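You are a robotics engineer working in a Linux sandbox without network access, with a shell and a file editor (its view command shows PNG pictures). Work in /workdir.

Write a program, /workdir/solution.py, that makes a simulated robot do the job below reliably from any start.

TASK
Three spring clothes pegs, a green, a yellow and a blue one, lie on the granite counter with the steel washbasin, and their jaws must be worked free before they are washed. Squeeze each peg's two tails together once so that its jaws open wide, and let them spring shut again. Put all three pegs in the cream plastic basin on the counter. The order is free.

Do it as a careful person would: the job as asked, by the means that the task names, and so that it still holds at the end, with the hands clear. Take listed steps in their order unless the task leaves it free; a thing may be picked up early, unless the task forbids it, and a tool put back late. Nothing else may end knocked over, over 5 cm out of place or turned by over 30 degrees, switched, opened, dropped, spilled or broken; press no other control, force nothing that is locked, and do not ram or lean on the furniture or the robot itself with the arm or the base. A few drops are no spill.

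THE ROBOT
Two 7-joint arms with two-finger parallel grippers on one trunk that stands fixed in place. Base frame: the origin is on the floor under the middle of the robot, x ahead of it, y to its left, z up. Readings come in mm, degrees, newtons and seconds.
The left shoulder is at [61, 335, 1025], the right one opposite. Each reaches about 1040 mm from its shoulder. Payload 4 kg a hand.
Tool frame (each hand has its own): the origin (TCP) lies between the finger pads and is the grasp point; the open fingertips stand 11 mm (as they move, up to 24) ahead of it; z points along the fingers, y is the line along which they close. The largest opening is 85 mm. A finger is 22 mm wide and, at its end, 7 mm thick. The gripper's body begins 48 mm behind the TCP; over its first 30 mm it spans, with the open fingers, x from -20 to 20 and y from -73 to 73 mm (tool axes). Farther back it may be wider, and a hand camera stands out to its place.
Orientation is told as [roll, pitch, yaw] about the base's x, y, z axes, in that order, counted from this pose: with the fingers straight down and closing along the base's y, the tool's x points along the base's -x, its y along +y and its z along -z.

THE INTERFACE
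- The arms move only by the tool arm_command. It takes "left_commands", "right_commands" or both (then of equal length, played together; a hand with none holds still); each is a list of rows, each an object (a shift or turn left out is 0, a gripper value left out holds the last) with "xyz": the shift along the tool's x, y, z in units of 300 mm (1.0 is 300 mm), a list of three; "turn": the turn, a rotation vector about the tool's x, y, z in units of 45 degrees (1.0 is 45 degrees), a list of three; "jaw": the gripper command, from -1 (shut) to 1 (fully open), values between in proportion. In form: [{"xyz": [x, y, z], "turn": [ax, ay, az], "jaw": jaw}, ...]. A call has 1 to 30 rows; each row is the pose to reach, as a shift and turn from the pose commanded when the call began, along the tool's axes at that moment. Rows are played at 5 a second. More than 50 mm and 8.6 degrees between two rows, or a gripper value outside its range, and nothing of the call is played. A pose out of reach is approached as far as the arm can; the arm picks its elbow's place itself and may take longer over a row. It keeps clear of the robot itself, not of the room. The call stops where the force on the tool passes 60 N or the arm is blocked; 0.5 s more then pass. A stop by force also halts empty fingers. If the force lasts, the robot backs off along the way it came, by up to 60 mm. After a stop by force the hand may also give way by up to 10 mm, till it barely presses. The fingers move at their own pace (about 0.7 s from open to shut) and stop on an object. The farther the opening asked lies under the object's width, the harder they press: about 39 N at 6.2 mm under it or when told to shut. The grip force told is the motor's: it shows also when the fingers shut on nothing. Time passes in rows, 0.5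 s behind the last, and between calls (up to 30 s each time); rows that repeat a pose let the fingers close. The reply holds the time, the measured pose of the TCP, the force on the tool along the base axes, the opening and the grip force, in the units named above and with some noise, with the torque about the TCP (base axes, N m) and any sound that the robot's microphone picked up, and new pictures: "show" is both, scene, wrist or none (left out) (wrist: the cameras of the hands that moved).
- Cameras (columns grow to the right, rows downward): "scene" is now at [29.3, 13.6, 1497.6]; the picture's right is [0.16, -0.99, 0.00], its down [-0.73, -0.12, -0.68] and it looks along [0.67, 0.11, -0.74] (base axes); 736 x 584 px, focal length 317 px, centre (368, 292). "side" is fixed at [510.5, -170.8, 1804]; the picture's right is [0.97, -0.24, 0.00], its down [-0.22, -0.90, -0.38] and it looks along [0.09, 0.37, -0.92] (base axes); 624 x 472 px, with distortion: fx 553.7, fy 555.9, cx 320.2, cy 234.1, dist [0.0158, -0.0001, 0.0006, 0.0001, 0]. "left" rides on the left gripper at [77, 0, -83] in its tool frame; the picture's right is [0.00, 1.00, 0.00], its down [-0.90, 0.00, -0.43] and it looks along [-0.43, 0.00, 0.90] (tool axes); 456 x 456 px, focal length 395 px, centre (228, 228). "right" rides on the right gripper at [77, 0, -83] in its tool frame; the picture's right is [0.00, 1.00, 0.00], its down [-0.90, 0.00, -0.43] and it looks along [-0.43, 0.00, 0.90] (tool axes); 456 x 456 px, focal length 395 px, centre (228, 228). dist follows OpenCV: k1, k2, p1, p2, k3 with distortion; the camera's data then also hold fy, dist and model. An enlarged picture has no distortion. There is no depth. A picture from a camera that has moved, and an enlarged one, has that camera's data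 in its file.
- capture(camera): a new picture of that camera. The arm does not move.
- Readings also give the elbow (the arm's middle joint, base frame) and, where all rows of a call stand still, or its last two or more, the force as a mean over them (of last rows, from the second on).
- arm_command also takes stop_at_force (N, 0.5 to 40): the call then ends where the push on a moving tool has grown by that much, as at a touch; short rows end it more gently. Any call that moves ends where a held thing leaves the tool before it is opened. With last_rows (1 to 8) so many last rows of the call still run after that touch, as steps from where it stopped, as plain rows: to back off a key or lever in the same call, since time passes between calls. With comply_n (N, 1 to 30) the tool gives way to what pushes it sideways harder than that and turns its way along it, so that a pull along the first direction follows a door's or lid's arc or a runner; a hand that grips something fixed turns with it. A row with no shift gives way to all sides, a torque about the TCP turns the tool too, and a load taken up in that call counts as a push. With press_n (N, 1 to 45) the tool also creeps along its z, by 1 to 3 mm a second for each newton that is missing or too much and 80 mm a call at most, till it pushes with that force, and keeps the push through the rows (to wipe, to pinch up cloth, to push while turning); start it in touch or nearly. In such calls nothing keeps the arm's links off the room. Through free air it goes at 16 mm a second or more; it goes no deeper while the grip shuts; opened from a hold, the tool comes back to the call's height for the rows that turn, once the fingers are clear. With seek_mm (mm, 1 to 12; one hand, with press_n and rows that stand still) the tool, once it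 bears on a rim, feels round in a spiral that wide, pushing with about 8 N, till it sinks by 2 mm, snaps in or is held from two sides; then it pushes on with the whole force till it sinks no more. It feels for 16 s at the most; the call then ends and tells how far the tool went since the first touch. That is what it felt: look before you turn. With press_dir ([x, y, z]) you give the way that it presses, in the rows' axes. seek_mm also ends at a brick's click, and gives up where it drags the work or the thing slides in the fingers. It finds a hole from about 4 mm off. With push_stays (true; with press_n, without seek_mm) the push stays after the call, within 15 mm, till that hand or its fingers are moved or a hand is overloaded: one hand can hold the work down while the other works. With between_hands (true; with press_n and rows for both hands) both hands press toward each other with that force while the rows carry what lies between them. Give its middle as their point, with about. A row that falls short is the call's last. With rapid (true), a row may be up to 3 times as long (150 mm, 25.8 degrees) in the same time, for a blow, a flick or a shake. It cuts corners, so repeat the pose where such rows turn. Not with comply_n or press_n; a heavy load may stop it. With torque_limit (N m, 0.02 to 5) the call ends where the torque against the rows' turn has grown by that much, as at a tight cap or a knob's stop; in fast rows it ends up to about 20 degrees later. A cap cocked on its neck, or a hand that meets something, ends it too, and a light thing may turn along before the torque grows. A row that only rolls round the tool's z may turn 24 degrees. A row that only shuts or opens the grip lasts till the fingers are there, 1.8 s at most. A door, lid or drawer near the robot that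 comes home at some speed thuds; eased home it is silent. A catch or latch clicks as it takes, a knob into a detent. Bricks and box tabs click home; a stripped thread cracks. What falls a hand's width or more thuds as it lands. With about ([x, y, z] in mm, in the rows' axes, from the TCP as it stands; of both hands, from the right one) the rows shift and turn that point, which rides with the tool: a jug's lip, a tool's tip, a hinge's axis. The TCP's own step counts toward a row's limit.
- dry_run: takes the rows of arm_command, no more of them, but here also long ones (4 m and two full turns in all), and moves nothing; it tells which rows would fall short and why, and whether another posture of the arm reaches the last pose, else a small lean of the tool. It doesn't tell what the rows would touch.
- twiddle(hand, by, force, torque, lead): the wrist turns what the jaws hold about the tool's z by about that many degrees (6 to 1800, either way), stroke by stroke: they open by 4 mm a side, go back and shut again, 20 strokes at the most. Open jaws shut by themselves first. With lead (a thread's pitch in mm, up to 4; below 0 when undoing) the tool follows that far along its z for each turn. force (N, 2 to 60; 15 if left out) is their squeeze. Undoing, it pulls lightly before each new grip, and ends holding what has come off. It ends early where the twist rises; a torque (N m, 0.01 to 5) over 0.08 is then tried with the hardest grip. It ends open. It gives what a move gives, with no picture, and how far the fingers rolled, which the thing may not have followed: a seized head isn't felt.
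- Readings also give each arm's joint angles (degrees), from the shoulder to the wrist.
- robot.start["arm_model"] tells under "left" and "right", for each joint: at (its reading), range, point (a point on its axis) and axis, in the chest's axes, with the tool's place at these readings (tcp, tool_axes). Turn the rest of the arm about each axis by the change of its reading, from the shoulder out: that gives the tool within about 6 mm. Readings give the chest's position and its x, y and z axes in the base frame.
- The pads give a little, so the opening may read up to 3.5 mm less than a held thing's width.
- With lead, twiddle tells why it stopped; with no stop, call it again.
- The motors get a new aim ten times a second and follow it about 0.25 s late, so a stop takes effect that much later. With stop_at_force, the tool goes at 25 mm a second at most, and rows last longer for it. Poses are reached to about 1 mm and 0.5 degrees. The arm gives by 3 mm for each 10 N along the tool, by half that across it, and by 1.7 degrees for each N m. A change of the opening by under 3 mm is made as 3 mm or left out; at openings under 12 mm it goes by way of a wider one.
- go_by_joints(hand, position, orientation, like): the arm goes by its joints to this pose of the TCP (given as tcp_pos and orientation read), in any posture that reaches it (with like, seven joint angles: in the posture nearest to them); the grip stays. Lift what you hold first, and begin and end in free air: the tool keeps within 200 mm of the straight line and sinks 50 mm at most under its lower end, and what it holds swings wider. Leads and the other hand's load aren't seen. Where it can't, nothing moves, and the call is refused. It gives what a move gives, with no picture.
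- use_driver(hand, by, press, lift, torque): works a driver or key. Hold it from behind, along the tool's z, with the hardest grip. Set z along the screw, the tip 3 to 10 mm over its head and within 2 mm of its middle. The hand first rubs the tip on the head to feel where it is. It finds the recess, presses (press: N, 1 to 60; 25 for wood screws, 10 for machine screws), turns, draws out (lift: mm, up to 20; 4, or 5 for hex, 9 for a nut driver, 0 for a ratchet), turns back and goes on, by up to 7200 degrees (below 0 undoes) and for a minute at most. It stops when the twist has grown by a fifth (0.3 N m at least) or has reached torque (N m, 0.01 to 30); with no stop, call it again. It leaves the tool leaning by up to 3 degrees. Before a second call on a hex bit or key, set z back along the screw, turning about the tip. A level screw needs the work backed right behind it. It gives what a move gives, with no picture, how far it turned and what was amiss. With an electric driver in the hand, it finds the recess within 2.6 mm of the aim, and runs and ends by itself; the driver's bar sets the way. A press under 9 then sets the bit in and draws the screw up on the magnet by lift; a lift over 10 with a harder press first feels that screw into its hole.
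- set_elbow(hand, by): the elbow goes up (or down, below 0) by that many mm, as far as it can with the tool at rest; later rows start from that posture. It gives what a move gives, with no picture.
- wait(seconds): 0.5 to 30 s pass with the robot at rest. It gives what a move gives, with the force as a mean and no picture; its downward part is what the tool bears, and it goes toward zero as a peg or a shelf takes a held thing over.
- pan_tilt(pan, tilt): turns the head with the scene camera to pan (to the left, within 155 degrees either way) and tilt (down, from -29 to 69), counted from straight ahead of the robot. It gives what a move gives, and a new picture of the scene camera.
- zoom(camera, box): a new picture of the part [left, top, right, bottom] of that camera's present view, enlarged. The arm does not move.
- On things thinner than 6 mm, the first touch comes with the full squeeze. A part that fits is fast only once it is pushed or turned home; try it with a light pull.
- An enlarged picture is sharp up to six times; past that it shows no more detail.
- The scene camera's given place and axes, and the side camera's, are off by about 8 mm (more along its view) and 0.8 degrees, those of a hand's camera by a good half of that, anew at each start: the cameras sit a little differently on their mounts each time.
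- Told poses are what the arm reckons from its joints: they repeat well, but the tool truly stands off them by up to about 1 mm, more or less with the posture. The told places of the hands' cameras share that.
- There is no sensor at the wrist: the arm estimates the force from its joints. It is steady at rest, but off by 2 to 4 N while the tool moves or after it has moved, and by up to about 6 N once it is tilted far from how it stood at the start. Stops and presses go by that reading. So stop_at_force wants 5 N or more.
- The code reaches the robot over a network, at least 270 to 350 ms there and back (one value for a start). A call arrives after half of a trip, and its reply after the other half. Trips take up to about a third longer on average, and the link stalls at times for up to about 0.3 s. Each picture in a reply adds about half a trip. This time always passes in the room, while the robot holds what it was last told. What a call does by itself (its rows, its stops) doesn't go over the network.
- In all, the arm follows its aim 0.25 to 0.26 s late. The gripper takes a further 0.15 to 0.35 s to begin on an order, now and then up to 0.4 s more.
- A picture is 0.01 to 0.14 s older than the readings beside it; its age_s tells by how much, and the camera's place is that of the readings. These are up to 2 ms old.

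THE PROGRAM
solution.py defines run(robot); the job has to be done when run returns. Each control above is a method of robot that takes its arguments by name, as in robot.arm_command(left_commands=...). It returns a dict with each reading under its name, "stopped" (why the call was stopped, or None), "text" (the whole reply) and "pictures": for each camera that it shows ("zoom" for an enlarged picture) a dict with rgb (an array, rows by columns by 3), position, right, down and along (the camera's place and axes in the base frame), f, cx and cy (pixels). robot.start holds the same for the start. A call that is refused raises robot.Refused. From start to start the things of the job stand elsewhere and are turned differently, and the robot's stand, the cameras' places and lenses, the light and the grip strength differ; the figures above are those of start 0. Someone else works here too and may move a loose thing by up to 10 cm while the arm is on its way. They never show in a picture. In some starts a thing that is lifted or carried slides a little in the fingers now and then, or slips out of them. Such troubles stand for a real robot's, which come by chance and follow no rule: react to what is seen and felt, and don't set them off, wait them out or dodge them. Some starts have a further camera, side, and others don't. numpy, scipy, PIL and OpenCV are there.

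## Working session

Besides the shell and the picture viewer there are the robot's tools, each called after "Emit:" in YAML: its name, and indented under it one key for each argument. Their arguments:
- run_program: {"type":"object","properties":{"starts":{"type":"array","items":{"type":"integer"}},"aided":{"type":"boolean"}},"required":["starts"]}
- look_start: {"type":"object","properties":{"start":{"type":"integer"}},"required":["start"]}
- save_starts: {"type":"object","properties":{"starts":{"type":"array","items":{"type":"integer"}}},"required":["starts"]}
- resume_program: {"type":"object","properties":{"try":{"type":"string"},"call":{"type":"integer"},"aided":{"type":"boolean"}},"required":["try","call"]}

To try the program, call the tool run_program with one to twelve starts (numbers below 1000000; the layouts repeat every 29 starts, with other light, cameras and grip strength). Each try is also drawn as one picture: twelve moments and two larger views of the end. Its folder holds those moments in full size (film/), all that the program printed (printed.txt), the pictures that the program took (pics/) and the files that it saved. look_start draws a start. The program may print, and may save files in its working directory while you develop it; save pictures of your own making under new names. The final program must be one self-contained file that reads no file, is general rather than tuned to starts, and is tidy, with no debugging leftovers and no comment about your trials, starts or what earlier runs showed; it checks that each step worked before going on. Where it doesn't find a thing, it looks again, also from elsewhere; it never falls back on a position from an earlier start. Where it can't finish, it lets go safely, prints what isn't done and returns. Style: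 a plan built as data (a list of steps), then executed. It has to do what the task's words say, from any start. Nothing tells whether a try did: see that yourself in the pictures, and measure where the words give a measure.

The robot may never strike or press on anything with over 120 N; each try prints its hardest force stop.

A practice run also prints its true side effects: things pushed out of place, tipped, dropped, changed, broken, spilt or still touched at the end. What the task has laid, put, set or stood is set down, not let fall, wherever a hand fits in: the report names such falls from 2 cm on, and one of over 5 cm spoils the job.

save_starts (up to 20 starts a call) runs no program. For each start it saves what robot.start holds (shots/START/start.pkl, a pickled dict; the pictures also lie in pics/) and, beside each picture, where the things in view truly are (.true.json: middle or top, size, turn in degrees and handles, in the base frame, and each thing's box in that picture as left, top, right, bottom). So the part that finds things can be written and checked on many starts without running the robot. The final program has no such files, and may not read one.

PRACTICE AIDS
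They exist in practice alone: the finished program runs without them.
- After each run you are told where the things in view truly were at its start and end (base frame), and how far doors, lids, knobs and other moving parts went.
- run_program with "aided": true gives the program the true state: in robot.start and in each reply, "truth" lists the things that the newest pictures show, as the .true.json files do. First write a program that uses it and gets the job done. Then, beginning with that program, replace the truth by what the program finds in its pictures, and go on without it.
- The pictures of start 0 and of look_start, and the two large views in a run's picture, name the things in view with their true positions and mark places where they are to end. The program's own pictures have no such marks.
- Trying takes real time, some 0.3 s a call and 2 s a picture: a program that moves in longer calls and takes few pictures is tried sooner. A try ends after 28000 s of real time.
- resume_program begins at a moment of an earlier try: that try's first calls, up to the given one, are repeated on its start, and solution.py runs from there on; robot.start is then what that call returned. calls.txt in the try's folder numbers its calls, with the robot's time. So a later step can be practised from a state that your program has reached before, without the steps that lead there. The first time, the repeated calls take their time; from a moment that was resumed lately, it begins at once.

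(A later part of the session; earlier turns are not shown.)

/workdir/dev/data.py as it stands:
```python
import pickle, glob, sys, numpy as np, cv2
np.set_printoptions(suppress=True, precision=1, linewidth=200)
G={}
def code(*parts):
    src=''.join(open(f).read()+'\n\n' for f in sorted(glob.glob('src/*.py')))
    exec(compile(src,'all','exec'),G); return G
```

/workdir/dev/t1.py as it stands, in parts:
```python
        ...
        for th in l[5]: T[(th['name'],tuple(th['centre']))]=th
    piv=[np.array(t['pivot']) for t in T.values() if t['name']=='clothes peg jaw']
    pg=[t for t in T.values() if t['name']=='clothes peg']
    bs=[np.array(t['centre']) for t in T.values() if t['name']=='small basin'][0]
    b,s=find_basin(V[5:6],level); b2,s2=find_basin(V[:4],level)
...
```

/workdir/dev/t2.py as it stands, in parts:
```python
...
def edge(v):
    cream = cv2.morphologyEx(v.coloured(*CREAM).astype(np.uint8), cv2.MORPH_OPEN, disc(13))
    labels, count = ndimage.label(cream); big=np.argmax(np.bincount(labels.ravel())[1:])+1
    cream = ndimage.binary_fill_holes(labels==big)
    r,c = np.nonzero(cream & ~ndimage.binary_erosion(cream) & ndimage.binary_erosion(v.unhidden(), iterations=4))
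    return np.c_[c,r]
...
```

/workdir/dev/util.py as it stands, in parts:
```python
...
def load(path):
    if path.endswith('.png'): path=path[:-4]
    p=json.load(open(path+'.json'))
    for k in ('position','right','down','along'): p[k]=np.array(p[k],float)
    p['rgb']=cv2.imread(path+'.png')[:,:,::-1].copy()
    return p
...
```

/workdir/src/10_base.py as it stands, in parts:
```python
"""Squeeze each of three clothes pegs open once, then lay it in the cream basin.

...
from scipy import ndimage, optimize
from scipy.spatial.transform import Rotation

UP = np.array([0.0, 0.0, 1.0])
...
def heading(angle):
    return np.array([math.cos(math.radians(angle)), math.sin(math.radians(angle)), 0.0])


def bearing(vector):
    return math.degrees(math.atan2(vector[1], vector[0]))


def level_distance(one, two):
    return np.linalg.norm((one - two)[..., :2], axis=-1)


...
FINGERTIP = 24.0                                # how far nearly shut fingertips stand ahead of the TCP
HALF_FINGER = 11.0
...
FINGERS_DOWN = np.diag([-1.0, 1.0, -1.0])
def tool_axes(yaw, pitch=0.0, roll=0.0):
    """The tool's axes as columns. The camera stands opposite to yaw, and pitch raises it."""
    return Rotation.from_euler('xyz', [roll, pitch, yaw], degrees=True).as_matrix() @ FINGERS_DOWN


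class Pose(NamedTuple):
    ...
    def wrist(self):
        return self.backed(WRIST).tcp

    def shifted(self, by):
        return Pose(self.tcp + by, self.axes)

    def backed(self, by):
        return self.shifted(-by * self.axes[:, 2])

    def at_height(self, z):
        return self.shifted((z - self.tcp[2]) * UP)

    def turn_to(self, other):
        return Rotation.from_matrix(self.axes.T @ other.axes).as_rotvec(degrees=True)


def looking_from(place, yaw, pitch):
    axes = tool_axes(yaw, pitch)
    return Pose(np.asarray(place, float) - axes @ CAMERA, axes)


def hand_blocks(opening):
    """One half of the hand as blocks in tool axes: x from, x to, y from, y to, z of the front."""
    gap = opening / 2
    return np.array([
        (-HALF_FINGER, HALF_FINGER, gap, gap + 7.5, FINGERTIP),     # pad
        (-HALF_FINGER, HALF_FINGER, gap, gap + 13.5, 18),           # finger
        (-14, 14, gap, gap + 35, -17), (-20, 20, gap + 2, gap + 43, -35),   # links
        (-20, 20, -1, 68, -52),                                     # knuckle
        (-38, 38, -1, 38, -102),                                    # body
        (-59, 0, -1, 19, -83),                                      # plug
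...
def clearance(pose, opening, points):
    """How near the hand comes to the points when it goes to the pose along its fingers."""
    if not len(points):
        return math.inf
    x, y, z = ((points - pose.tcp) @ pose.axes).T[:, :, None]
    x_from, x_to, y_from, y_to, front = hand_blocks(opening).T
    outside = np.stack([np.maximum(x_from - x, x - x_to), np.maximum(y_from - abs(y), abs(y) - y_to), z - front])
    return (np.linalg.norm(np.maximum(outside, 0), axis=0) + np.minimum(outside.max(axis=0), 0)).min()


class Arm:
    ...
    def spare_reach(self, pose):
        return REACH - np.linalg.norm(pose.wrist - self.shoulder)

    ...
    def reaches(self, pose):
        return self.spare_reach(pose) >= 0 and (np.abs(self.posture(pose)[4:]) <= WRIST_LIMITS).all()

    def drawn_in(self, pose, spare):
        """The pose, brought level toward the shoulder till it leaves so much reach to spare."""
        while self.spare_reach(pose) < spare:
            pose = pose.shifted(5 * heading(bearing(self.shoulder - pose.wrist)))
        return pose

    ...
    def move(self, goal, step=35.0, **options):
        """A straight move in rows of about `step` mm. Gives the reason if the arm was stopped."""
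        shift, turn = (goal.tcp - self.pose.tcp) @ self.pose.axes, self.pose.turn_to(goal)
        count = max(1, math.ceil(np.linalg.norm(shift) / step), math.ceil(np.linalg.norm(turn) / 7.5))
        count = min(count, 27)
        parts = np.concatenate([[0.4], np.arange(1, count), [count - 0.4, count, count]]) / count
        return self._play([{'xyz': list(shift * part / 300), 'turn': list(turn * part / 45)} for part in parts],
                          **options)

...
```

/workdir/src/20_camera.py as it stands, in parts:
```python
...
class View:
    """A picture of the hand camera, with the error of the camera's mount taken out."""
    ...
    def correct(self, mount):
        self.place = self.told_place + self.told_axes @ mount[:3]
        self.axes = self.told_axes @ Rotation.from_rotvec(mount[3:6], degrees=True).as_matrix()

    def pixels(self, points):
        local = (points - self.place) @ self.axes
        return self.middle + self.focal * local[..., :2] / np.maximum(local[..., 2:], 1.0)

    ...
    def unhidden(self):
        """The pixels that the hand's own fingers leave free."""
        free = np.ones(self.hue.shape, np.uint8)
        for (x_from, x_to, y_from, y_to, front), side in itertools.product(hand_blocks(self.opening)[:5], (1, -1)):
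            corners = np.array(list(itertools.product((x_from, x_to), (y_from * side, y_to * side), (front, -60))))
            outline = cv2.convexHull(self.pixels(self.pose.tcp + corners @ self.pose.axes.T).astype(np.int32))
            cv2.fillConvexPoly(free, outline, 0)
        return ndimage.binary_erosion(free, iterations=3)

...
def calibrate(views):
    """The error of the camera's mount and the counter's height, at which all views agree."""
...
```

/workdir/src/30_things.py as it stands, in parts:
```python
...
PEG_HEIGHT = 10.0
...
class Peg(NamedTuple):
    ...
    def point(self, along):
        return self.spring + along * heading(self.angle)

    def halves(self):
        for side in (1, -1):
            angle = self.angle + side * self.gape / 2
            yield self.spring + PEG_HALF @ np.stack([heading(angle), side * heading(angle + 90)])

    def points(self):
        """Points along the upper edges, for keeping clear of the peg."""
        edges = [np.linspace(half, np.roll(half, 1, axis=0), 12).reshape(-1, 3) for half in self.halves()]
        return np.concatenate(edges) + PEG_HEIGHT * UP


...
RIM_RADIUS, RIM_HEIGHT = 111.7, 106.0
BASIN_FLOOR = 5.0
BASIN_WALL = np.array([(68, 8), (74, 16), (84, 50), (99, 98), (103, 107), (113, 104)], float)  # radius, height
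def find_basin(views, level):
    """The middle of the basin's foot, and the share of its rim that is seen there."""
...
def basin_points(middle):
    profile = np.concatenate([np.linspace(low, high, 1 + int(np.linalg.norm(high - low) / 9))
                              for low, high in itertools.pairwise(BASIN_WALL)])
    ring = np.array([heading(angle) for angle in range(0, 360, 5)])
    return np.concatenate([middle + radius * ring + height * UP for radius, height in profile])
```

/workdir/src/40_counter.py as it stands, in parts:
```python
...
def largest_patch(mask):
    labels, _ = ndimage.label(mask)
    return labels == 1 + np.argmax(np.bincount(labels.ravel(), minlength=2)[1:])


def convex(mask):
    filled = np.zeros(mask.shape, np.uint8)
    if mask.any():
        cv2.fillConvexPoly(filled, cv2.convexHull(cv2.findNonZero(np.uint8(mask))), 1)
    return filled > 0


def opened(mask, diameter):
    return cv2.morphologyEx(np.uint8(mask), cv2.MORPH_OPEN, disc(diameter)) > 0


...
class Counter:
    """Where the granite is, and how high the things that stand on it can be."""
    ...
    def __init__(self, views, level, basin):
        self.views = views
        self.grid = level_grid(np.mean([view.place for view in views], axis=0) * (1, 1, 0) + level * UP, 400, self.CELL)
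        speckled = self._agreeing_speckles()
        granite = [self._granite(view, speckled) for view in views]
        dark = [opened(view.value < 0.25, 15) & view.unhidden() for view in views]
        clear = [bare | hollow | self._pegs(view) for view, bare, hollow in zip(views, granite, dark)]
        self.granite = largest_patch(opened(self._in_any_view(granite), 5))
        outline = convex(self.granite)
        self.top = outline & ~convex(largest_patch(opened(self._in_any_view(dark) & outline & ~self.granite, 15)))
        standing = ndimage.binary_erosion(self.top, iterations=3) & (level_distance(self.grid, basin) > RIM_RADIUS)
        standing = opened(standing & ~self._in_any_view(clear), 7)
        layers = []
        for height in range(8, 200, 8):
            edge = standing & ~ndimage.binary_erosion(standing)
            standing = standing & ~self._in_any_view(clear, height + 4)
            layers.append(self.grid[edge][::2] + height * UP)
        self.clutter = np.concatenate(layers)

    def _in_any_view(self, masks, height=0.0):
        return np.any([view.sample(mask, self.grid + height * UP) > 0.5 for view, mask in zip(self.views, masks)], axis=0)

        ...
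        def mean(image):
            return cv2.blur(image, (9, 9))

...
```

View /workdir/v/a.png

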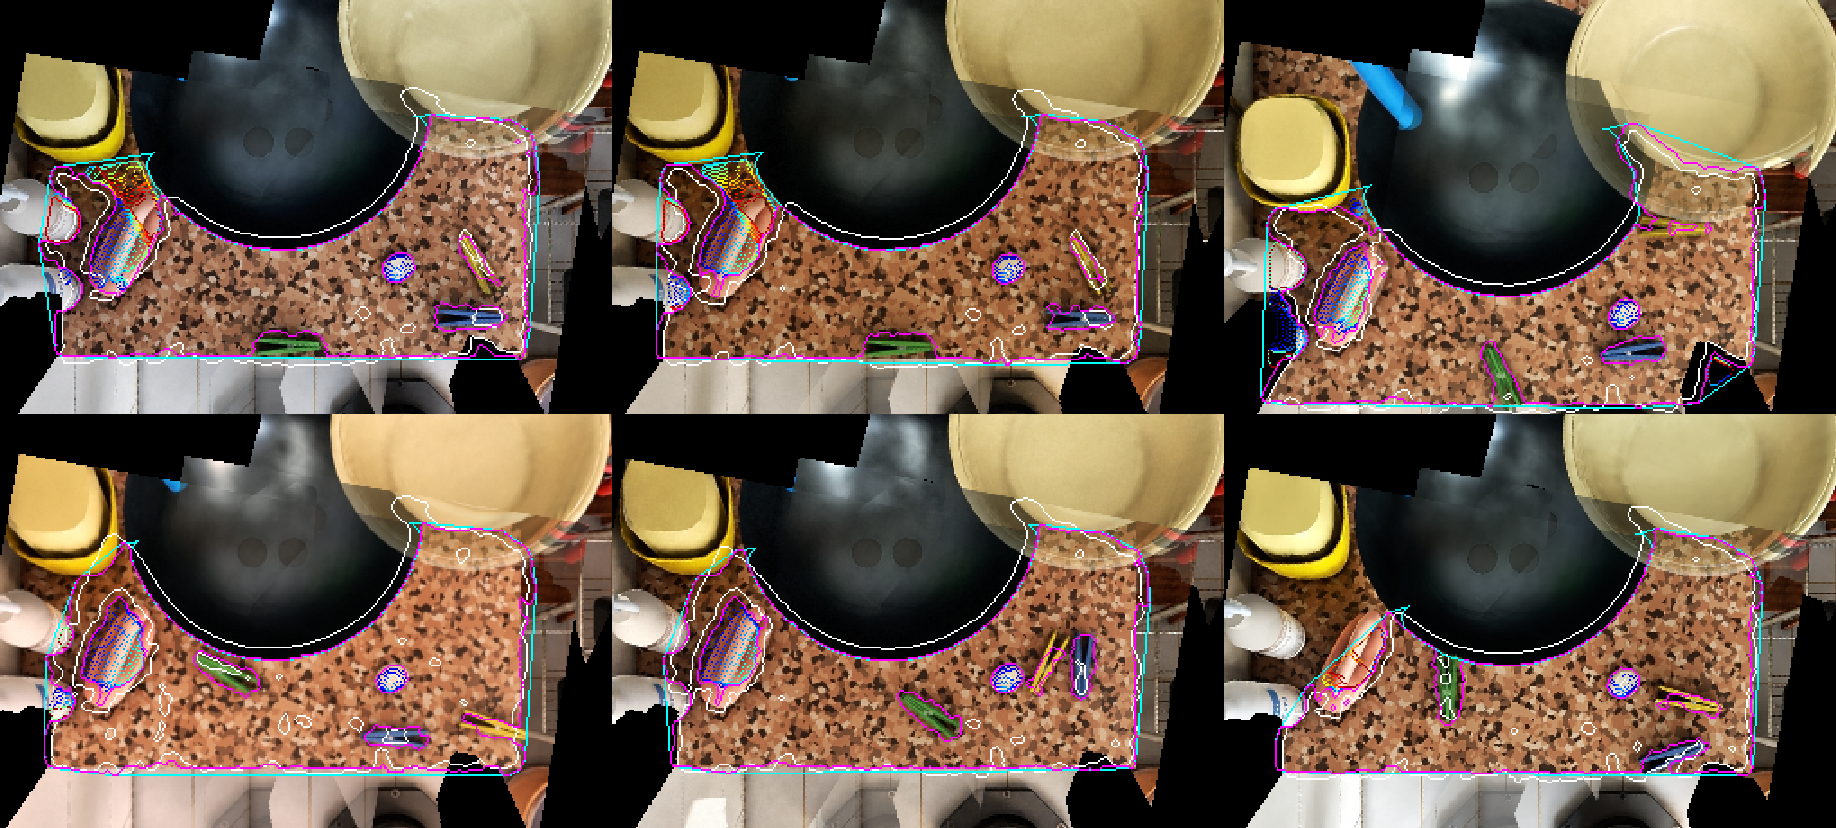

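View /workdir/v/b.png

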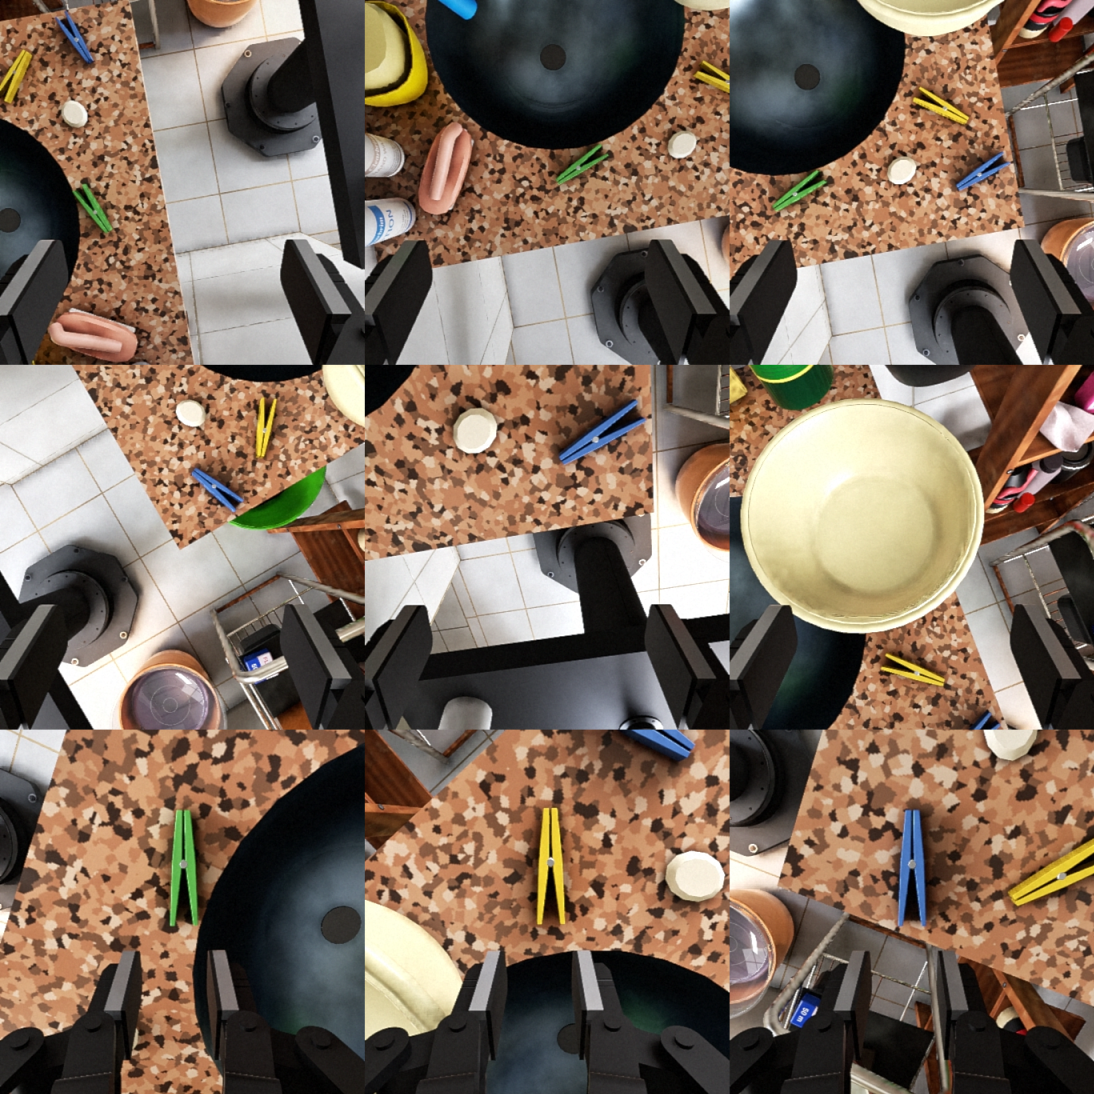

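View /workdir/start0/pics/000_side.png

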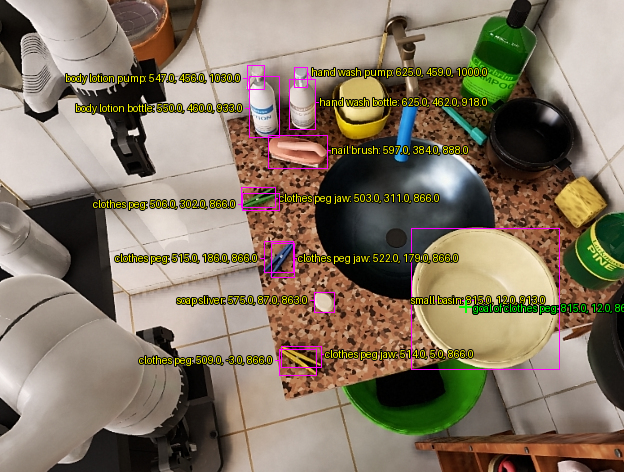

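```bash
cd /workdir; python - <<'E'
import re
p='src/40_counter.py'; s=open(p).read()
s=s.replace("""        outline = convex(self.granite)
        self.top = outline & ~convex(largest_patch(opened(self._in_any_view(dark) & outline & ~self.granite, 15)))
        standing = ndimage.binary_erosion(self.top, iterations=3) & (level_distance(self.grid, basin) > RIM_RADIUS)
        standing = opened(standing & ~self._in_any_view(clear), 7)
""","""        outline = convex(self.granite)
        sink = convex(largest_patch(opened(self._in_any_view(dark) & outline & ~self.granite, 15)))
        top = outline & ~sink
        self.margins = self.CELL * (ndimage.distance_transform_edt(top) - ndimage.distance_transform_edt(~top))
        up_to_wall = convex(outline | ndimage.shift(outline, (50, 0), order=0)) & ~sink
        standing = ndimage.binary_erosion(up_to_wall, iterations=4) & (level_distance(self.grid, basin) > RIM_RADIUS)
        standing = opened(standing & ~self._in_any_view(clear), 7)
""")
s=s.replace("""    def _in_any_view(self""","""    def margin(self, points):
        \"\"\"How far the points lie from the counter's edges and the sink; below 0 if off the counter.\"\"\"
        cells = (np.atleast_2d(points) - self.grid[0, 0])[:, 1::-1] / self.CELL
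        return ndimage.map_coordinates(self.margins, cells.T, order=1, mode='nearest')

    def spots(self):
        \"\"\"Places all over the bare granite.\"\"\"
        return self.grid[::6, ::6][self.granite[::6, ::6]]

    def _in_any_view(self""")
open(p,'w').write(s)
p='src/10_base.py'; s=open(p).read()
s=s.replace("from scipy.spatial.transform import Rotation","from scipy.spatial import KDTree\nfrom scipy.spatial.transform import Rotation")
s=s.replace("""        return Rotation.from_matrix(self.axes.T @ other.axes).as_rotvec(degrees=True)
""","""        return Rotation.from_matrix(self.axes.T @ other.axes).as_rotvec(degrees=True)

    def toward(self, other, part):
        turn = Rotation.from_rotvec(part * self.turn_to(other), degrees=True).as_matrix()
        return Pose(self.tcp + part * (other.tcp - self.tcp), self.axes @ turn)

    def swivelled(self, yaw):
        \"\"\"The pose, turned about the upright through the TCP to that yaw.\"\"\"
        turn = yaw + 90 - bearing(self.axes[:, 1])
        return Pose(self.tcp, Rotation.from_euler('z', turn, degrees=True).as_matrix() @ self.axes)

    def to_tool(self, points):
        return (points - self.tcp) @ self.axes

    def to_base(self, points):
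        return self.tcp + points @ self.axes.T
""")
s=s.replace("x, y, z = ((points - pose.tcp) @ pose.axes).T[:, :, None]","x, y, z = pose.to_tool(points).T[:, :, None]")
s=s.replace("shift, turn = (goal.tcp - self.pose.tcp) @ self.pose.axes, self.pose.turn_to(goal)","shift, turn = self.pose.to_tool(goal.tcp), self.pose.turn_to(goal)")
open(p,'w').write(s)
p='src/20_camera.py'; s=open(p).read()
s=s.replace("self.pixels(self.pose.tcp + corners @ self.pose.axes.T)","self.pixels(self.pose.to_base(corners))")
open(p,'w').write(s)
p='src/30_things.py'; s=open(p).read()
s=s.replace('''        """Points along the upper edges, for keeping clear of the peg."""
        edges = [np.linspace(half, np.roll(half, 1, axis=0), 12).reshape(-1, 3) for half in self.halves()]
        return np.concatenate(edges) + PEG_HEIGHT * UP''','''        """Points along the upper and lower edges, for keeping things clear of the peg."""
        edges = np.concatenate([np.linspace(half, np.roll(half, 1, axis=0), 12) for half in self.halves()])
        return np.concatenate([edges, edges + PEG_HEIGHT * UP]).reshape(-1, 3)''')
open(p,'w').write(s)
E
cat > src/50_plan.py <<'E'


# ---------------------------------------------------------------- choosing poses and ways for the hand

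SKIM = 2.0                      # fingertips over what the peg lies on
HOVER = 70.0                    # from here the hand looks once more, then feels its way down
TRAVEL = 235.0                  # the TCP's height over the counter in free moves
LOW_LIFT = 22.0
HIGH_LIFT = RIM_HEIGHT + 18.0
PAD = np.array([(x, 0, z) for x in np.linspace(-HALF_FINGER, HALF_FINGER, 23) for z in FINGERTIP - np.arange(14)])


class Grip(NamedTuple):
    """A way to take a peg: so many percent of the pads' touch lie behind that place along it."""
    percent: float
    along: float
    opening: float
    pitches: tuple              # the best comes first


BY_TAILS = Grip(90, -31.0, 27.0, (0, 15, -15, 28, 40))
BY_SPRING = Grip(15, -1.0, 23.0, (27, 20, 35, 43, -20))


class Approach(NamedTuple):
    above: Pose
    hover: Pose
    grasp: Pose


def flanking(peg, grip, axes):
    """The pose in which the pads stand on both sides of the peg, just over what it lies on."""
    pad = PAD @ axes.T
    height = SKIM - pad[:, 2].min() + abs(axes[2, 1]) * (grip.opening / 2 + 6)
    touch = pad[pad[:, 2] + height < PEG_HEIGHT]
    along, across = heading(peg.angle), heading(peg.angle + 90)
    tcp = peg.point(grip.along - np.percentile(touch @ along, grip.percent)) - np.mean(touch @ across) * across
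    return Pose(tcp + height * UP, axes)


def poses_along(route):
    for start, end in itertools.pairwise(route):
        count = 1 + int(max(np.linalg.norm(end.tcp - start.tcp) / 18, np.linalg.norm(start.turn_to(end)) / 10))
        for part in range(1, count + 1):
            yield start.toward(end, part / count)


class Planner:
    """Finds poses that the arm reaches, clear of the basin, the clutter and the other pegs."""

    def __init__(self, arm, counter, basin, other_pegs):
        self.arm, self.counter, self.basin = arm, counter, basin
        self.level = basin[2]
        self.pegs = np.concatenate([np.zeros((0, 3))] + [peg.points() for peg in other_pegs])
        low = counter.clutter[:, 2] < self.level + 20
        self.low = np.concatenate([self.pegs, counter.clutter[low]])
        self.tall = KDTree(np.concatenate([basin_points(basin), counter.clutter[~low]]))

    def room(self, route, opening, held=None):
        """The least distance from tall things along a route; very low if the arm cannot follow it."""
        least = math.inf
        for pose in poses_along(route):
            leans_out = pose.wrist[1] > max(pose.tcp[1] + 5, self.arm.shoulder[1] + 20)
            if leans_out or not self.arm.reaches(pose):
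                return -math.inf
            near = self.tall.data[self.tall.query_ball_point(pose.backed(70).tcp, 150)]
            least = min(least, clearance(pose, opening, near))
            if held is not None:
                least = min(least, self.tall.query(pose.to_base(held[::5]))[0].min() - 4)
        return least

    def approach(self, peg, grip):
        """The best way down to that grip on the peg, or None."""
        choices = []
        for flip, (rank, pitch), roll in itertools.product((180, 0), enumerate(grip.pitches), (0, 7, -7)):
            axes = tool_axes(peg.angle + flip, pitch, roll)
            if grip is BY_TAILS:
                awkward = 0.0 if flip else 2.5
            else:
                awkward = 1 - heading(peg.angle + flip) @ heading(bearing(self.arm.shoulder - self.basin))
            choices.append((2 * rank + 0.8 * abs(roll) + awkward, flanking(peg, grip, axes)))
        best, least_cost = None, math.inf
        for cost, grasp in sorted(choices, key=lambda choice: choice[0]):
            if cost >= least_cost or clearance(grasp, grip.opening, self.low) < 1.0:
                continue
            hover = grasp.backed(HOVER)
            way = Approach(self.arm.drawn_in(hover.at_height(self.level + TRAVEL), 20), hover, grasp)
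            room = self.room(way, grip.opening)
            cost += max(0.0, 12 - room)
            if room >= 2.0 and cost < least_cost:
                best, least_cost = way, cost
        return best

    def free_spot(self, peg):
        """The peg as it would lie at an open place nearby, where its tails can be squeezed; or None."""
        spots = self.counter.spots()
        room = np.minimum.reduce([self.counter.margin(spots), KDTree(self.low).query(spots)[0] - 20,
                                  level_distance(spots, self.basin) - RIM_RADIUS - 60])
        merit = np.minimum(room, 50) - 0.08 * level_distance(spots, peg.spring)
        moved = (peg._replace(spring=spot) for spot in spots[np.argsort(-merit)[:12]])
        return next((there for there in moved if self.approach(there, BY_TAILS)), None)

    def carry(self, grasp, held, end):
        """A route from the grasp to over the end pose that keeps over the granite, and low if it can."""
        def risk(via):
            legs = [np.linspace(one, two, 12) for one, two in ((grasp.tcp, via), (via, end.tcp))]
            return sum(level_distance(leg[0], leg[-1]) * np.mean(np.exp(-self.counter.margin(leg) / 25) + 0.05)
                       for leg in legs)

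        spots = self.counter.spots()
        spots = spots[level_distance(spots, self.basin) > RIM_RADIUS + 75]
        via = min(spots, key=risk)
        routes = []
        for lift, turned in itertools.product((LOW_LIFT, HIGH_LIFT), (0.5, 0.0, 1.0)):
            height = grasp.tcp[2] + lift
            route = [grasp.backed(lift / -grasp.axes[2, 2]), Pose(via, grasp.toward(end, turned).axes), end]
            routes.append([pose.at_height(height) for pose in route])
        return max(routes, key=lambda route: min(self.room(route, 15, held), 8))

    def beside_basin(self, grasp):
        """Where the held peg is lifted to the rim: over granite, with the camera at the basin's edge."""
        toward_arm = bearing(self.arm.shoulder - self.basin)
        ring = np.array([self.basin + (RIM_RADIUS + 68) * heading(toward_arm + turn) for turn in range(-60, 65, 5)])
        place = ring[np.argmax(self.counter.margin(ring))]
        return Pose(place + (grasp.tcp[2] - self.level) * UP, grasp.swivelled(bearing(place - self.basin) - 10).axes)

    def setting_down(self, held):
        """The way into the basin, down to where the held peg rests on its floor or on other pegs; or None."""
        toward_arm = bearing(self.arm.shoulder - self.basin)
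        tips = np.array([(x, 0, FINGERTIP) for x in (-HALF_FINGER, HALF_FINGER)])
        laid = KDTree(self.pegs[:, :2]) if len(self.pegs) else None
        choices = []
        for turn, pitch, beyond, aside in itertools.product((0, 15, -15, 30, -30), (23, 27, 31, 35),
                                                            range(-10, 50, 8), range(-32, 40, 8)):
            yaw = toward_arm + turn
            pose = Pose(self.basin - beyond * heading(yaw) + aside * heading(yaw + 90), tool_axes(yaw, pitch))
            peg = pose.to_base(held)
            lowest = min(peg[:, 2].min(), pose.to_base(tips)[:, 2].min())
            pose = pose.shifted((self.level + BASIN_FLOOR + 0.5 - lowest) * UP)
            if self.arm.spare_reach(pose) < 0 or level_distance(peg, self.basin).max() > BASIN_WALL[0, 0]:
                continue
            gap = min(laid.query(peg[::3, :2])[0].min() - 2, clearance(pose, BY_SPRING.opening, self.pegs)) if laid else 9
            crowding = 14 if gap < 0 else max(0, 4 - gap)
            choices.append((crowding + 0.5 * np.ptp(peg[:, 2]) + 0.02 * abs(turn) - 0.15 * abs(aside), pose))
        best, least_cost = None, math.inf
        for cost, pose in sorted(choices, key=lambda choice: choice[0]):
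            if cost >= least_cost:
                break
            room = clearance(pose, BY_SPRING.opening, self.tall.data)
            cost += 1.5 * max(0.0, 8 - room)
            if room >= 0 and cost < least_cost:
                way = Approach(*(pose.backed(lift / -pose.axes[2, 2]) for lift in (HIGH_LIFT - BASIN_FLOOR, 35, 0)))
                if self.room(way, BY_SPRING.opening, held) >= 0:
                    best, least_cost = way, cost
        return best
E
cat > dev/t5.py <<'E'
# planner on true layouts, with the counter of a logged start (shifted with the stand)
import sys,time,json; sys.path.insert(0,'dev')
from data import *
g=code(); globals().update(g)
L=pickle.load(open('runs/006_start11/log.pkl','rb'))
V=[View(l[1],Pose(l[2],tool_axes(*l[3])),l[4],np.zeros(6)) for l in L]
mount,level=calibrate(V[:5])
for v in V: v.correct(mount)
b,s=find_basin(V[5:6],level); C0=Counter(V[:4]+V[5:6],level,b)
class R: start=pickle.load(open('shots/0/start.pkl','rb'))
arm=Arm(R,'left')
import copy
def ang(p):
    r,pi,y=Rotation.from_matrix(p.axes@FINGERS_DOWN).as_euler('xyz',degrees=True); return '(y%d p%d r%d)'%(round(y),round(pi),round(r))
def layout(s):
    t={}
    for f in glob.glob(f'shots/{s}/pics/*.true.json'):
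        for th in json.load(open(f))['things']: t[(th['name'],tuple(th['centre']))]=th
    basin=[np.array([*k[1][:2],860.]) for k in t if k[0]=='small basin'][0]
    jaws=[v for k,v in t.items() if k[0]=='clothes peg jaw']
    pegs=[]
    for k,v in t.items():
        if k[0]=='clothes peg':
            j=min(jaws,key=lambda j:np.linalg.norm(np.subtract(j['centre'],k[1])))
            pegs.append(Peg(np.array([*j['pivot'][:2],860.]),v['yaw']))
    C=copy.copy(C0); d=basin-[815,12,860]; C.grid=C0.grid+d; C.clutter=C0.clutter+d
    return C,basin,pegs
if __name__=='__main__':
  for s in map(int,sys.argv[1:]) if sys.argv[1:] else range(20):
    C,basin,pegs=layout(s); pegs.sort(key=lambda p:level_distance(p.spring,basin)); laid=[]
    print('--',s,basin)
    for i,p in enumerate(pegs):
        t=time.time()
        P=Planner(arm,C,basin,pegs[i+1:]+laid)
        a=P.approach(p,BY_TAILS); c=P.approach(p,BY_SPRING)
        out=f'{p.spring[:2]} {p.angle:.0f} sq '+(ang(a.grasp)+' %.0f'%P.room(a,27) if a else 'NONE')+' | ca '+(ang(c.grasp)+' %.0f'%P.room(c,23) if c else 'NONE')
        if not a: out+=' spot '+str(P.free_spot(p))
        if c:
            held=c.grasp.to_tool(p.points()); w=P.beside_basin(c.grasp); r=P.carry(c.grasp,held,w)
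            out+=f' via {r[1].tcp} W {w.tcp[:2]} room {P.room(r+[w.shifted(HIGH_LIFT*UP)],15,held):.0f}'
            d=P.setting_down(held)
            if d:
                pts=d.grasp.to_base(held); sp=d.grasp.to_base(c.grasp.to_tool(p.spring)); an=bearing(d.grasp.to_base(c.grasp.to_tool(p.point(10)))-sp)
                gap=KDTree(P.pegs[:,:2]).query(pts[:,:2])[0].min() if len(P.pegs) else 99
                laid.append(Peg(np.array([*sp[:2],865]),an))
                out+=f' | put {(d.grasp.tcp-basin)[:2]} {ang(d.grasp)} room {P.room(d,23,held):.0f} gap {gap:.0f} fing {clearance(d.grasp,23,P.pegs):.0f}'
            else: out+=' PUT NONE'
        print(out,'%.1fs'%(time.time()-t))
E
python dev/t5.py
```

```text
-- 0 [815.  12. 860.]
[509.   4.] 137 sq (y137 p0 r0) 56 | ca (y137 p27 r0) 42 via [563.1  23.5 910.4] W [635.4   6.4] room 13 | put [  9.7 -12.9] (y157 p27 r0) room 0 gap 320 fing 256 0.3s
[521. 184.] 40 sq (y-140 p0 r0) 43 | ca (y-140 p27 r0) 38 via [ 575.1   35.5 1012.4] W [635.4   6.4] room 35 | put [20.  18.5] (y-173 p27 r0) room 4 gap 6 fing 3 0.4s
[501. 306.] -167 sq (y13 p-15 r0) 41 | ca (y-167 p27 r0) 75 via [ 575.1   47.5 1012.4] W [635.4   6.4] room 22 | put [  9.7 -12.9] (y157 p27 r0) room 0 gap 0 fing 0 0.4s
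-- 1 [815.  12. 860.]
[598.  -6.] -62 sq (y118 p0 r0) 33 | ca (y118 p27 r0) 28 via [611.1  -0.5 910.4] W [635.4   6.4] room 30 | put [16.   1.8] (y157 p27 r0) room 9 gap 261 fing 222 0.5s
[521. -22.] 79 sq (y-101 p0 r0) inf | ca (y79 p27 r0) 32 via [563.1  23.5 910.4] W [635.4   6.4] room 13 | put [  9.7 -12.9] (y157 p27 r0) room 0 gap 3 fing -3 0.4s
[495. 279.] 128 sq (y-52 p0 r0) 68 | ca (y-52 p20 r0) 60 via [ 575.1   47.5 1012.3] W [635.4   6.4] room 37 | put [8.7 5. ] (y157 p23 r0) room 10 gap 0 fing -3 0.4s
-- 2 [815.  62. 860.]
[613. 112.] -69 sq NONE | ca (y111 p20 r0) 12 spot Peg(spring=array([587.1,  37.5, 859.8]), angle=-69.0, gape=0.0, match=0.0) via [ 623.1   73.5 1012.3] W [635.3  61.8] room 37 | put [26.1  7.5] (y160 p23 r0) room 6 gap 284 fing 249 0.4s
[505. 177.] 105 sq (y105 p28 r0) 14 | ca (y105 p27 r0) 43 via [575.1  97.5 910.4] W [635.3  61.8] room -4 | put [  2.9 -15.9] (y130 p23 r0) room 1 gap 5 fing 2 0.4s
[498. 369.] -69 sq (y111 p0 r0) 26 | ca (y-69 p27 r0) 43 via [ 563.1  109.5 1012.4] W [635.3  61.8] room 22 | put [13.2 -4.8] (y160 p27 r0) room 1 gap 0 fing -3 0.5s
-- 3 [815.  62. 860.]
[574.  40.] -66 sq (y114 p0 r0) 30 | ca (y114 p27 r0) 29 via [611.1  61.5 910.4] W [635.3  61.8] room 29 | put [15.9  2.8] (y160 p27 r0) room 9 gap 269 fing 226 0.5s
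[521. 126.] 75 sq (y-105 p0 r0) 44 | ca (y-105 p27 r0) 13 via [ 575.1   85.5 1012.4] W [635.3  61.8] room 35 | put [ 15.4 -30.3] (y145 p23 r0) room 1 gap 4 fing 1 0.4s
[503. 229.] 106 sq (y-74 p0 r0) 43 | ca (y-74 p27 r0) 33 via [ 575.1   97.5 1012.4] W [635.3  61.8] room 35 | put [15.9  2.8] (y160 p27 r0) room 9 gap 0 fing -1 0.5s
-- 4 [815.  12. 860.]
[585.   5.] 177 sq NONE | ca (y177 p27 r0) 28 spot Peg(spring=array([539.1, -12.5, 859.8]), angle=177.0, gape=0.0, match=0.0) via [611.1  11.5 910.4] W [635.4   6.4] room 13 | put [  9.7 -12.9] (y157 p27 r0) room 0 gap 178 fing 130 0.3s
[587.  46.] 153 sq (y153 p15 r0) 32 | ca (y153 p20 r-7) 5 via [599.1  23.5 912.2] W [635.4   6.4] room 15 | put [ 8.2 15. ] (y172 p23 r0) room 3 gap 13 fing 1 0.3s
[537. 176.] 56 sq (y-124 p0 r0) 18 | ca (y-124 p27 r0) 21 via [ 563.1   47.5 1012.4] W [635.4   6.4] room 35 | put [16.   1.8] (y157 p27 r0) room 9 gap 0 fing -4 0.5s
-- 5 [815.  12. 860.]
[614. -15.] -5 sq (y175 p0 r0) 31 | ca (y175 p27 r0) 37 via [623.1  -0.5 910.4] W [635.4   6.4] room 30 | put [16.   1.8] (y157 p27 r0) room 9 gap 250 fing 209 0.5s
[548. 163.] -49 sq (y131 p0 r0) 64 | ca (y131 p27 r0) 44 via [ 551.1   71.5 1012.4] W [635.4   6.4] room 35 | put [  7.4 -26.2] (y142 p31 r0) room 4 gap 2 fing 1 0.4s
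[504.  48.] 65 sq (y-115 p0 r0) 64 | ca (y-115 p27 r0) 43 via [563.1  35.5 910.4] W [635.4   6.4] room 14 | put [16.   1.8] (y157 p27 r0) room 9 gap 0 fing -1 0.5s
-- 6 [815.  12. 860.]
[554.  12.] -103 sq (y77 p0 r0) 19 | ca (y77 p27 r0) 30 via [599.1  23.5 910.4] W [635.4   6.4] room 10 | put [16.   1.8] (y157 p27 r0) room 9 gap 282 fing 241 0.5s
[496.  30.] -70 sq (y110 p0 r0) 28 | ca (y110 p27 r0) 25 via [563.1  35.5 910.4] W [635.4   6.4] room 13 | put [  7.4 -26.2] (y142 p31 r0) room 4 gap 2 fing 1 0.4s
[565. 281.] -179 sq (y-179 p15 r0) 13 | ca (y-179 p27 r0) 41 via [ 527.1  131.5 1012.4] W [635.4   6.4] room 22 | put [  9.7 -12.9] (y157 p27 r0) room 0 gap 0 fing -4 0.3s
-- 7 [815.  12. 860.]
[628.  30.] -63 sq (y117 p0 r0) 14 | ca (y117 p27 r0) 30 via [623.1  23.5 910.4] W [635.4   6.4] room 18 | put [16.   1.8] (y157 p27 r0) room 9 gap 178 fing 149 0.4s
[578. -24.] 178 sq (y-2 p0 r0) 27 | ca (y178 p27 r0) 52 via [599.1  -0.5 910.4] W [635.4   6.4] room 13 | put [  9.7 -12.9] (y157 p27 r0) room 0 gap 3 fing -3 0.4s
[556. 234.] -17 sq (y163 p0 r0) 70 | ca (y163 p27 r0) 68 via [ 539.1   95.5 1012.4] W [635.4   6.4] room 35 | put [16.   1.8] (y157 p27 r0) room 9 gap 0 fing -3 0.5s
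-- 8 [815.  12. 860.]
[610.  13.] 80 sq (y-100 p0 r0) 32 | ca (y80 p27 r0) 21 via [623.1  11.5 910.4] W [635.4   6.4] room 13 | put [  9.7 -12.9] (y157 p27 r0) room 0 gap 229 fing 175 0.3s
[534.  30.] 157 sq (y157 p0 r0) 19 | ca (y157 p27 r0) 19 via [575.1  35.5 910.4] W [635.4   6.4] room 13 | put [ 8.2 15. ] (y172 p23 r0) room 3 gap 13 fing 1 0.3s
[528. 117.] 92 sq (y-88 p15 r0) 4 | ca (y92 p27 r0) 17 via [ 575.1   35.5 1012.4] W [635.4   6.4] room 22 | put [  9.7 -12.9] (y157 p27 r0) room 0 gap 0 fing -1 0.4s
-- 9 [815.  62. 860.]
[642.  70.] -129 sq (y-129 p40 r0) 17 | ca (y-129 p27 r0) 31 via [623.1  61.5 910.4] W [635.3  61.8] room 13 | put [13.2 -4.8] (y160 p27 r0) room 1 gap 236 fing 187 0.6s
[552.  42.] 112 sq (y-68 p0 r0) 71 | ca (y112 p27 r0) 36 via [587.1  73.5 910.4] W [635.3  61.8] room 13 | put [13.2 -4.8] (y160 p27 r0) room 1 gap 0 fing 4 0.5s
[569. 274.] 114 sq (y-66 p0 r0) 60 | ca (y-66 p20 r0) 64 via [ 527.1  181.5 1012.3] W [635.3  61.8] room 37 | put [18.9 19.6] (y-170 p23 r0) room 6 gap 1 fing 0 0.4s
-- 10 [815.  62. 860.]
[609.  27.] 24 sq (y-156 p0 r0) 37 | ca (y-156 p27 r0) 63 via [623.1  49.5 910.4] W [635.3  61.8] room 29 | put [15.9  2.8] (y160 p27 r0) room 9 gap 267 fing 225 0.6s
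[517.  83.] -83 sq (y97 p-15 r-7) 12 | ca (y97 p27 r0) 13 via [563.1  85.5 910.4] W [635.3  61.8] room 16 | put [ 15.4 -30.3] (y145 p23 r0) room 1 gap 4 fing 1 0.4s
[525. 178.] -104 sq (y76 p0 r0) 46 | ca (y76 p27 r0) 20 via [575.1  85.5 910.4] W [635.3  61.8] room -6 | put [15.9  2.8] (y160 p27 r0) room 9 gap 0 fing -1 0.5s
-- 11 [815.  12. 860.]
[585.   2.] 29 sq (y-151 p15 r0) 65 | ca (y-151 p27 r0) 40 via [611.1  11.5 910.4] W [635.4   6.4] room 30 | put [16.   1.8] (y157 p27 r0) room 9 gap 264 fing 222 0.5s
[520.   6.] -90 sq (y90 p0 r0) 24 | ca (y90 p27 r0) 37 via [575.1  23.5 910.4] W [635.4   6.4] room 20 | put [  7.4 -26.2] (y142 p31 r0) room 4 gap 2 fing 1 0.4s
[489. 205.] -89 sq (y91 p0 r0) inf | ca (y-89 p27 r0) 61 via [ 515.1  179.5 1012.4] W [635.4   6.4] room 22 | put [  9.7 -12.9] (y157 p27 r0) room 0 gap 0 fing -4 0.3s
-- 12 [815.  12. 860.]
[529. -19.] -150 sq (y30 p0 r0) 32 | ca (y-150 p27 r0) inf via [563.1  23.5 910.4] W [635.4   6.4] room 13 | put [  9.7 -12.9] (y157 p27 r0) room 0 gap 280 fing 221 0.3s
[538. 171.] -52 sq (y128 p0 r0) 66 | ca (y128 p27 r0) 56 via [ 563.1   47.5 1012.4] W [635.4   6.4] room 35 | put [20.  18.5] (y-173 p27 r0) room 4 gap 6 fing 3 0.4s
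[552. 257.] 168 sq (y168 p0 r0) 37 | ca (y168 p27 r0) 54 via [ 539.1   95.5 1012.4] W [635.4   6.4] room 22 | put [  9.7 -12.9] (y157 p27 r0) room 0 gap 0 fing 0 0.3s
-- 13 [765.  12. 860.]
[621.  29.] -92 sq (y88 p40 r0) 8 | ca NONE 0.1s
[484.  83.] 95 sq (y-85 p0 r0) 22 | ca (y95 p35 r0) 2 via [ 525.1   35.5 1012. ] W [585.3  11. ] room 22 | put [16.1  1.4] (y155 p27 r0) room 3 gap 338 fing 278 0.7s
[460. 224.] 24 sq (y-156 p0 r0) inf | ca (y-156 p27 r0) inf via [ 525.1   35.5 1012.4] W [585.3  11. ] room 35 | put [  4.3 -33.7] (y125 p23 r0) room 1 gap 5 fing 6 0.4s
-- 14 [765.  62. 860.]
[622.  37.] 64 sq (y-116 p15 r0) 25 | ca (y-116 p35 r0) 12 via [573.1  61.5 910. ] W [585.3  65.8] room 27 | put [23.4 -0.5] (y159 p31 r0) room 7 gap 263 fing 212 0.9s
[513. 215.] 41 sq (y-139 p0 r0) 6 | ca (y-139 p20 r0) 15 via [ 501.1  121.5 1012.3] W [585.3  65.8] room 37 | put [ 14.8 -30.6] (y144 p27 r0) room 3 gap 4 fing 3 0.4s
[450. 141.] -92 sq (y88 p0 r0) 23 | ca (y88 p27 r0) 15 via [ 489.1  121.5 1012.4] W [585.3  65.8] room 35 | put [15.9  2.4] (y159 p27 r0) room 9 gap 0 fing -1 0.6s
-- 15 [815.  12. 860.]
[521. -27.] -106 sq (y74 p0 r0) 63 | ca (y74 p27 r0) 41 via [563.1  23.5 910.4] W [635.4   6.4] room 22 | put [16.   1.8] (y157 p27 r0) room 9 gap 276 fing 232 0.5s
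[510.  89.] 88 sq (y-92 p0 r0) 24 | ca (y88 p27 r0) 7 via [ 563.1   47.5 1012.4] W [635.4   6.4] room 22 | put [  9.7 -12.9] (y157 p27 r0) room 0 gap 3 fing -3 0.4s
[583. 274.] 64 sq (y-116 p0 r0) 30 | ca (y-116 p27 r0) 40 via [ 527.1  167.5 1012.4] W [635.4   6.4] room 35 | put [16.   1.8] (y157 p27 r0) room 9 gap 0 fing -3 0.5s
-- 16 [815.  62. 860.]
[534.  21.] -49 sq (y131 p0 r0) 43 | ca (y131 p27 r0) 44 via [563.1  61.5 910.4] W [635.3  61.8] room 29 | put [15.9  2.8] (y160 p27 r0) room 9 gap 276 fing 233 0.5s
[505. 185.] -25 sq (y155 p0 r0) 64 | ca (y155 p27 r0) 50 via [ 587.1   85.5 1012.4] W [635.3  61.8] room 35 | put [ 15.4 -30.3] (y145 p23 r0) room 1 gap 4 fing 1 0.4s
[529. 272.] 50 sq (y-130 p0 r0) 55 | ca (y-130 p27 r0) 58 via [ 551.1  121.5 1012.4] W [635.3  61.8] room 35 | put [15.9  2.8] (y160 p27 r0) room 9 gap 0 fing -1 0.5s
-- 17 [815.  12. 860.]
[567.  -9.] -1 sq (y179 p0 r0) 43 | ca (y179 p27 r0) 43 via [587.1  11.5 910.4] W [635.4   6.4] room 30 | put [16.   1.8] (y157 p27 r0) room 9 gap 239 fing 198 0.4s
[553. 170.] 161 sq (y161 p0 r0) 18 | ca (y161 p27 r0) 46 via [ 551.1   71.5 1012.4] W [635.4   6.4] room 22 | put [  9.7 -12.9] (y157 p27 r0) room 0 gap 3 fing -3 0.3s
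[521. 243.] -16 sq (y164 p0 r0) inf | ca (y164 p27 r0) inf via [ 563.1   47.5 1012.4] W [635.4   6.4] room 35 | put [16.   1.8] (y157 p27 r0) room 9 gap 0 fing -3 0.5s
-- 18 [765.  62. 860.]
[556. 117.] -91 sq NONE | ca NONE spot Peg(spring=array([489.1, 217.5, 859.8]), angle=-91.0, gape=0.0, match=0.0) 0.0s
[532.  18.] 157 sq (y157 p0 r0) 15 | ca (y157 p27 r0) 41 via [549.1  49.5 910.4] W [585.3  65.8] room 13 | put [13.1 -5.1] (y159 p27 r0) room 1 gap 234 fing 180 0.5s
[481.  75.] -170 sq (y10 p0 r7) 12 | ca (y-170 p27 r0) 43 via [513.1  73.5 910.4] W [585.3  65.8] room 13 | put [13.1 -5.1] (y159 p27 r0) room 1 gap 0 fing 4 0.5s
-- 19 [815.  62. 860.]
[607.  95.] 165 sq (y165 p15 r0) 26 | ca (y165 p20 r0) 8 via [611.1  73.5 910.3] W [635.3  61.8] room 12 | put [8.4 5.5] (y160 p23 r0) room 4 gap 259 fing 214 0.3s
[527.  12.] -38 sq (y142 p0 r0) 60 | ca (y142 p27 r0) 55 via [551.1  61.5 910.4] W [635.3  61.8] room 29 | put [  1.9 -27.1] (y130 p23 r0) room 7 gap 3 fing 2 0.4s
[521. 339.] 8 sq (y-172 p0 r0) 52 | ca (y-172 p27 r0) 64 via [ 551.1  121.5 1012.4] W [635.3  61.8] room 35 | put [15.9  2.8] (y160 p27 r0) room 9 gap 0 fing 0 0.6s
```

```bash
cd /workdir; cat > dev/t6.py <<'E'
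import sys; sys.path.insert(0,'dev'); sys.argv=sys.argv[:1]
from t5 import *
C,basin,pegs=layout(13); p=min(pegs,key=lambda p:level_distance(p.spring,basin))
P=Planner(arm,C,basin,[]); B=basin_points(basin)
for flip in (0,180):
  for pitch in (0,20,27,35,43,50):
    print(flip,pitch,[round(clearance(flanking(p,BY_SPRING._replace(opening=21),tool_axes(p.angle+flip,pitch,r)),21,B)) for r in (-15,-11,-7,0,7,11,15)])
for bs in ([815,12,860.],[815,62,860.]):
  basin=np.array(bs); B=basin_points(basin); ta=bearing(arm.shoulder-basin)
  for pitch in (21,24,27,30):
    out=[]
    for aside in range(-36,40,6):
        best=(-99,)
        for turn in (-30,-15,0,15,30):
          for beyond in range(-10,50,4):
            yaw=ta+turn; pose=Pose(basin-beyond*heading(yaw)+aside*heading(yaw+90)+34*UP,tool_axes(yaw,pitch))
            if arm.spare_reach(pose)>=0: best=max(best,(round(clearance(pose,23,B)),turn,beyond))
        out.append(best)
    print(pitch,out)
E
python dev/t6.py
```

```text
0 0 [-20, -20, -20, -20, -19, -15, -10]
0 20 [-18, -20, -19, -18, -19, -15, -11]
0 27 [-18, -19, -20, -19, -19, -13, -9]
0 35 [-19, -19, -20, -20, -14, -8, -6]
0 43 [-19, -20, -19, -14, -7, -4, -2]
0 50 [-19, -19, -14, -7, 0, 2, 6]
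180 0 [-10, -15, -19, -20, -20, -20, -20]
180 20 [-8, -13, -17, -18, -19, -18, -18]
180 27 [-6, -9, -14, -19, -19, -19, -19]
180 35 [-1, -4, -8, -14, -19, -20, -19]
180 43 [6, 1, 0, -6, -14, -17, -19]
180 50 [13, 10, 7, 0, -6, -10, -12]
21 [(-9, 15, 6), (-6, 15, 6), (-2, 15, 2), (0, 15, 2), (5, 0, 2), (9, 0, 2), (10, 0, 2), (10, 0, 2), (6, 0, 2), (0, 0, -2), (-3, 0, -2), (-6, -15, 6), (-9, -15, 6)]
24 [(-9, 30, 22), (-3, 15, 22), (-1, 30, 14), (5, 15, 18), (9, 0, 18), (14, 0, 18), (19, 0, 18), (14, 0, 18), (9, 0, 18), (4, 0, 18), (-1, 0, 18), (-4, 0, 14), (-9, -15, 22)]
27 [(-8, 30, 34), (-4, 30, 30), (1, 15, 34), (5, 15, 34), (10, 0, 34), (15, 15, 30), (20, 15, 26), (15, 15, 26), (10, 0, 34), (5, 0, 34), (0, 0, 34), (-4, 0, 30), (-8, 0, 30)]
30 [(-8, 30, 38), (-5, 30, 46), (0, 30, 42), (4, 30, 38), (10, 30, 34), (15, 30, 30), (17, 30, 30), (15, 15, 30), (9, 15, 34), (4, 15, 38), (0, 15, 38), (-5, 15, 34), (-8, 0, 38)]
21 [(-8, 30, 26), (-3, 30, 22), (0, 30, 18), (6, 15, 22), (10, 15, 18), (15, 15, 18), (20, 0, 18), (15, 0, 18), (10, 0, 18), (6, -15, 22), (0, 0, 18), (-3, 0, 18), (-8, 0, 18)]
24 [(-8, 30, 42), (-3, 30, 34), (1, 30, 34), (6, 30, 30), (11, 15, 30), (15, 30, 22), (20, 15, 26), (15, 15, 30), (11, 0, 30), (6, 0, 30), (1, 0, 34), (-3, 15, 22), (-8, 0, 34)]
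27 [(-8, 30, 42), (-3, 30, 34), (1, 30, 38), (5, 30, 30), (10, 30, 34), (15, 30, 30), (20, 30, 26), (15, 30, 30), (10, 15, 34), (5, 15, 30), (1, 15, 38), (-3, 15, 34), (-8, 15, 34)]
30 [(-8, 30, 42), (-5, 30, 46), (1, 30, 38), (4, 30, 38), (10, 30, 34), (15, 30, 30), (17, 30, 30), (15, 30, 30), (10, 30, 34), (4, 30, 38), (1, 30, 34), (-5, 30, 30), (-8, 15, 42)]
```

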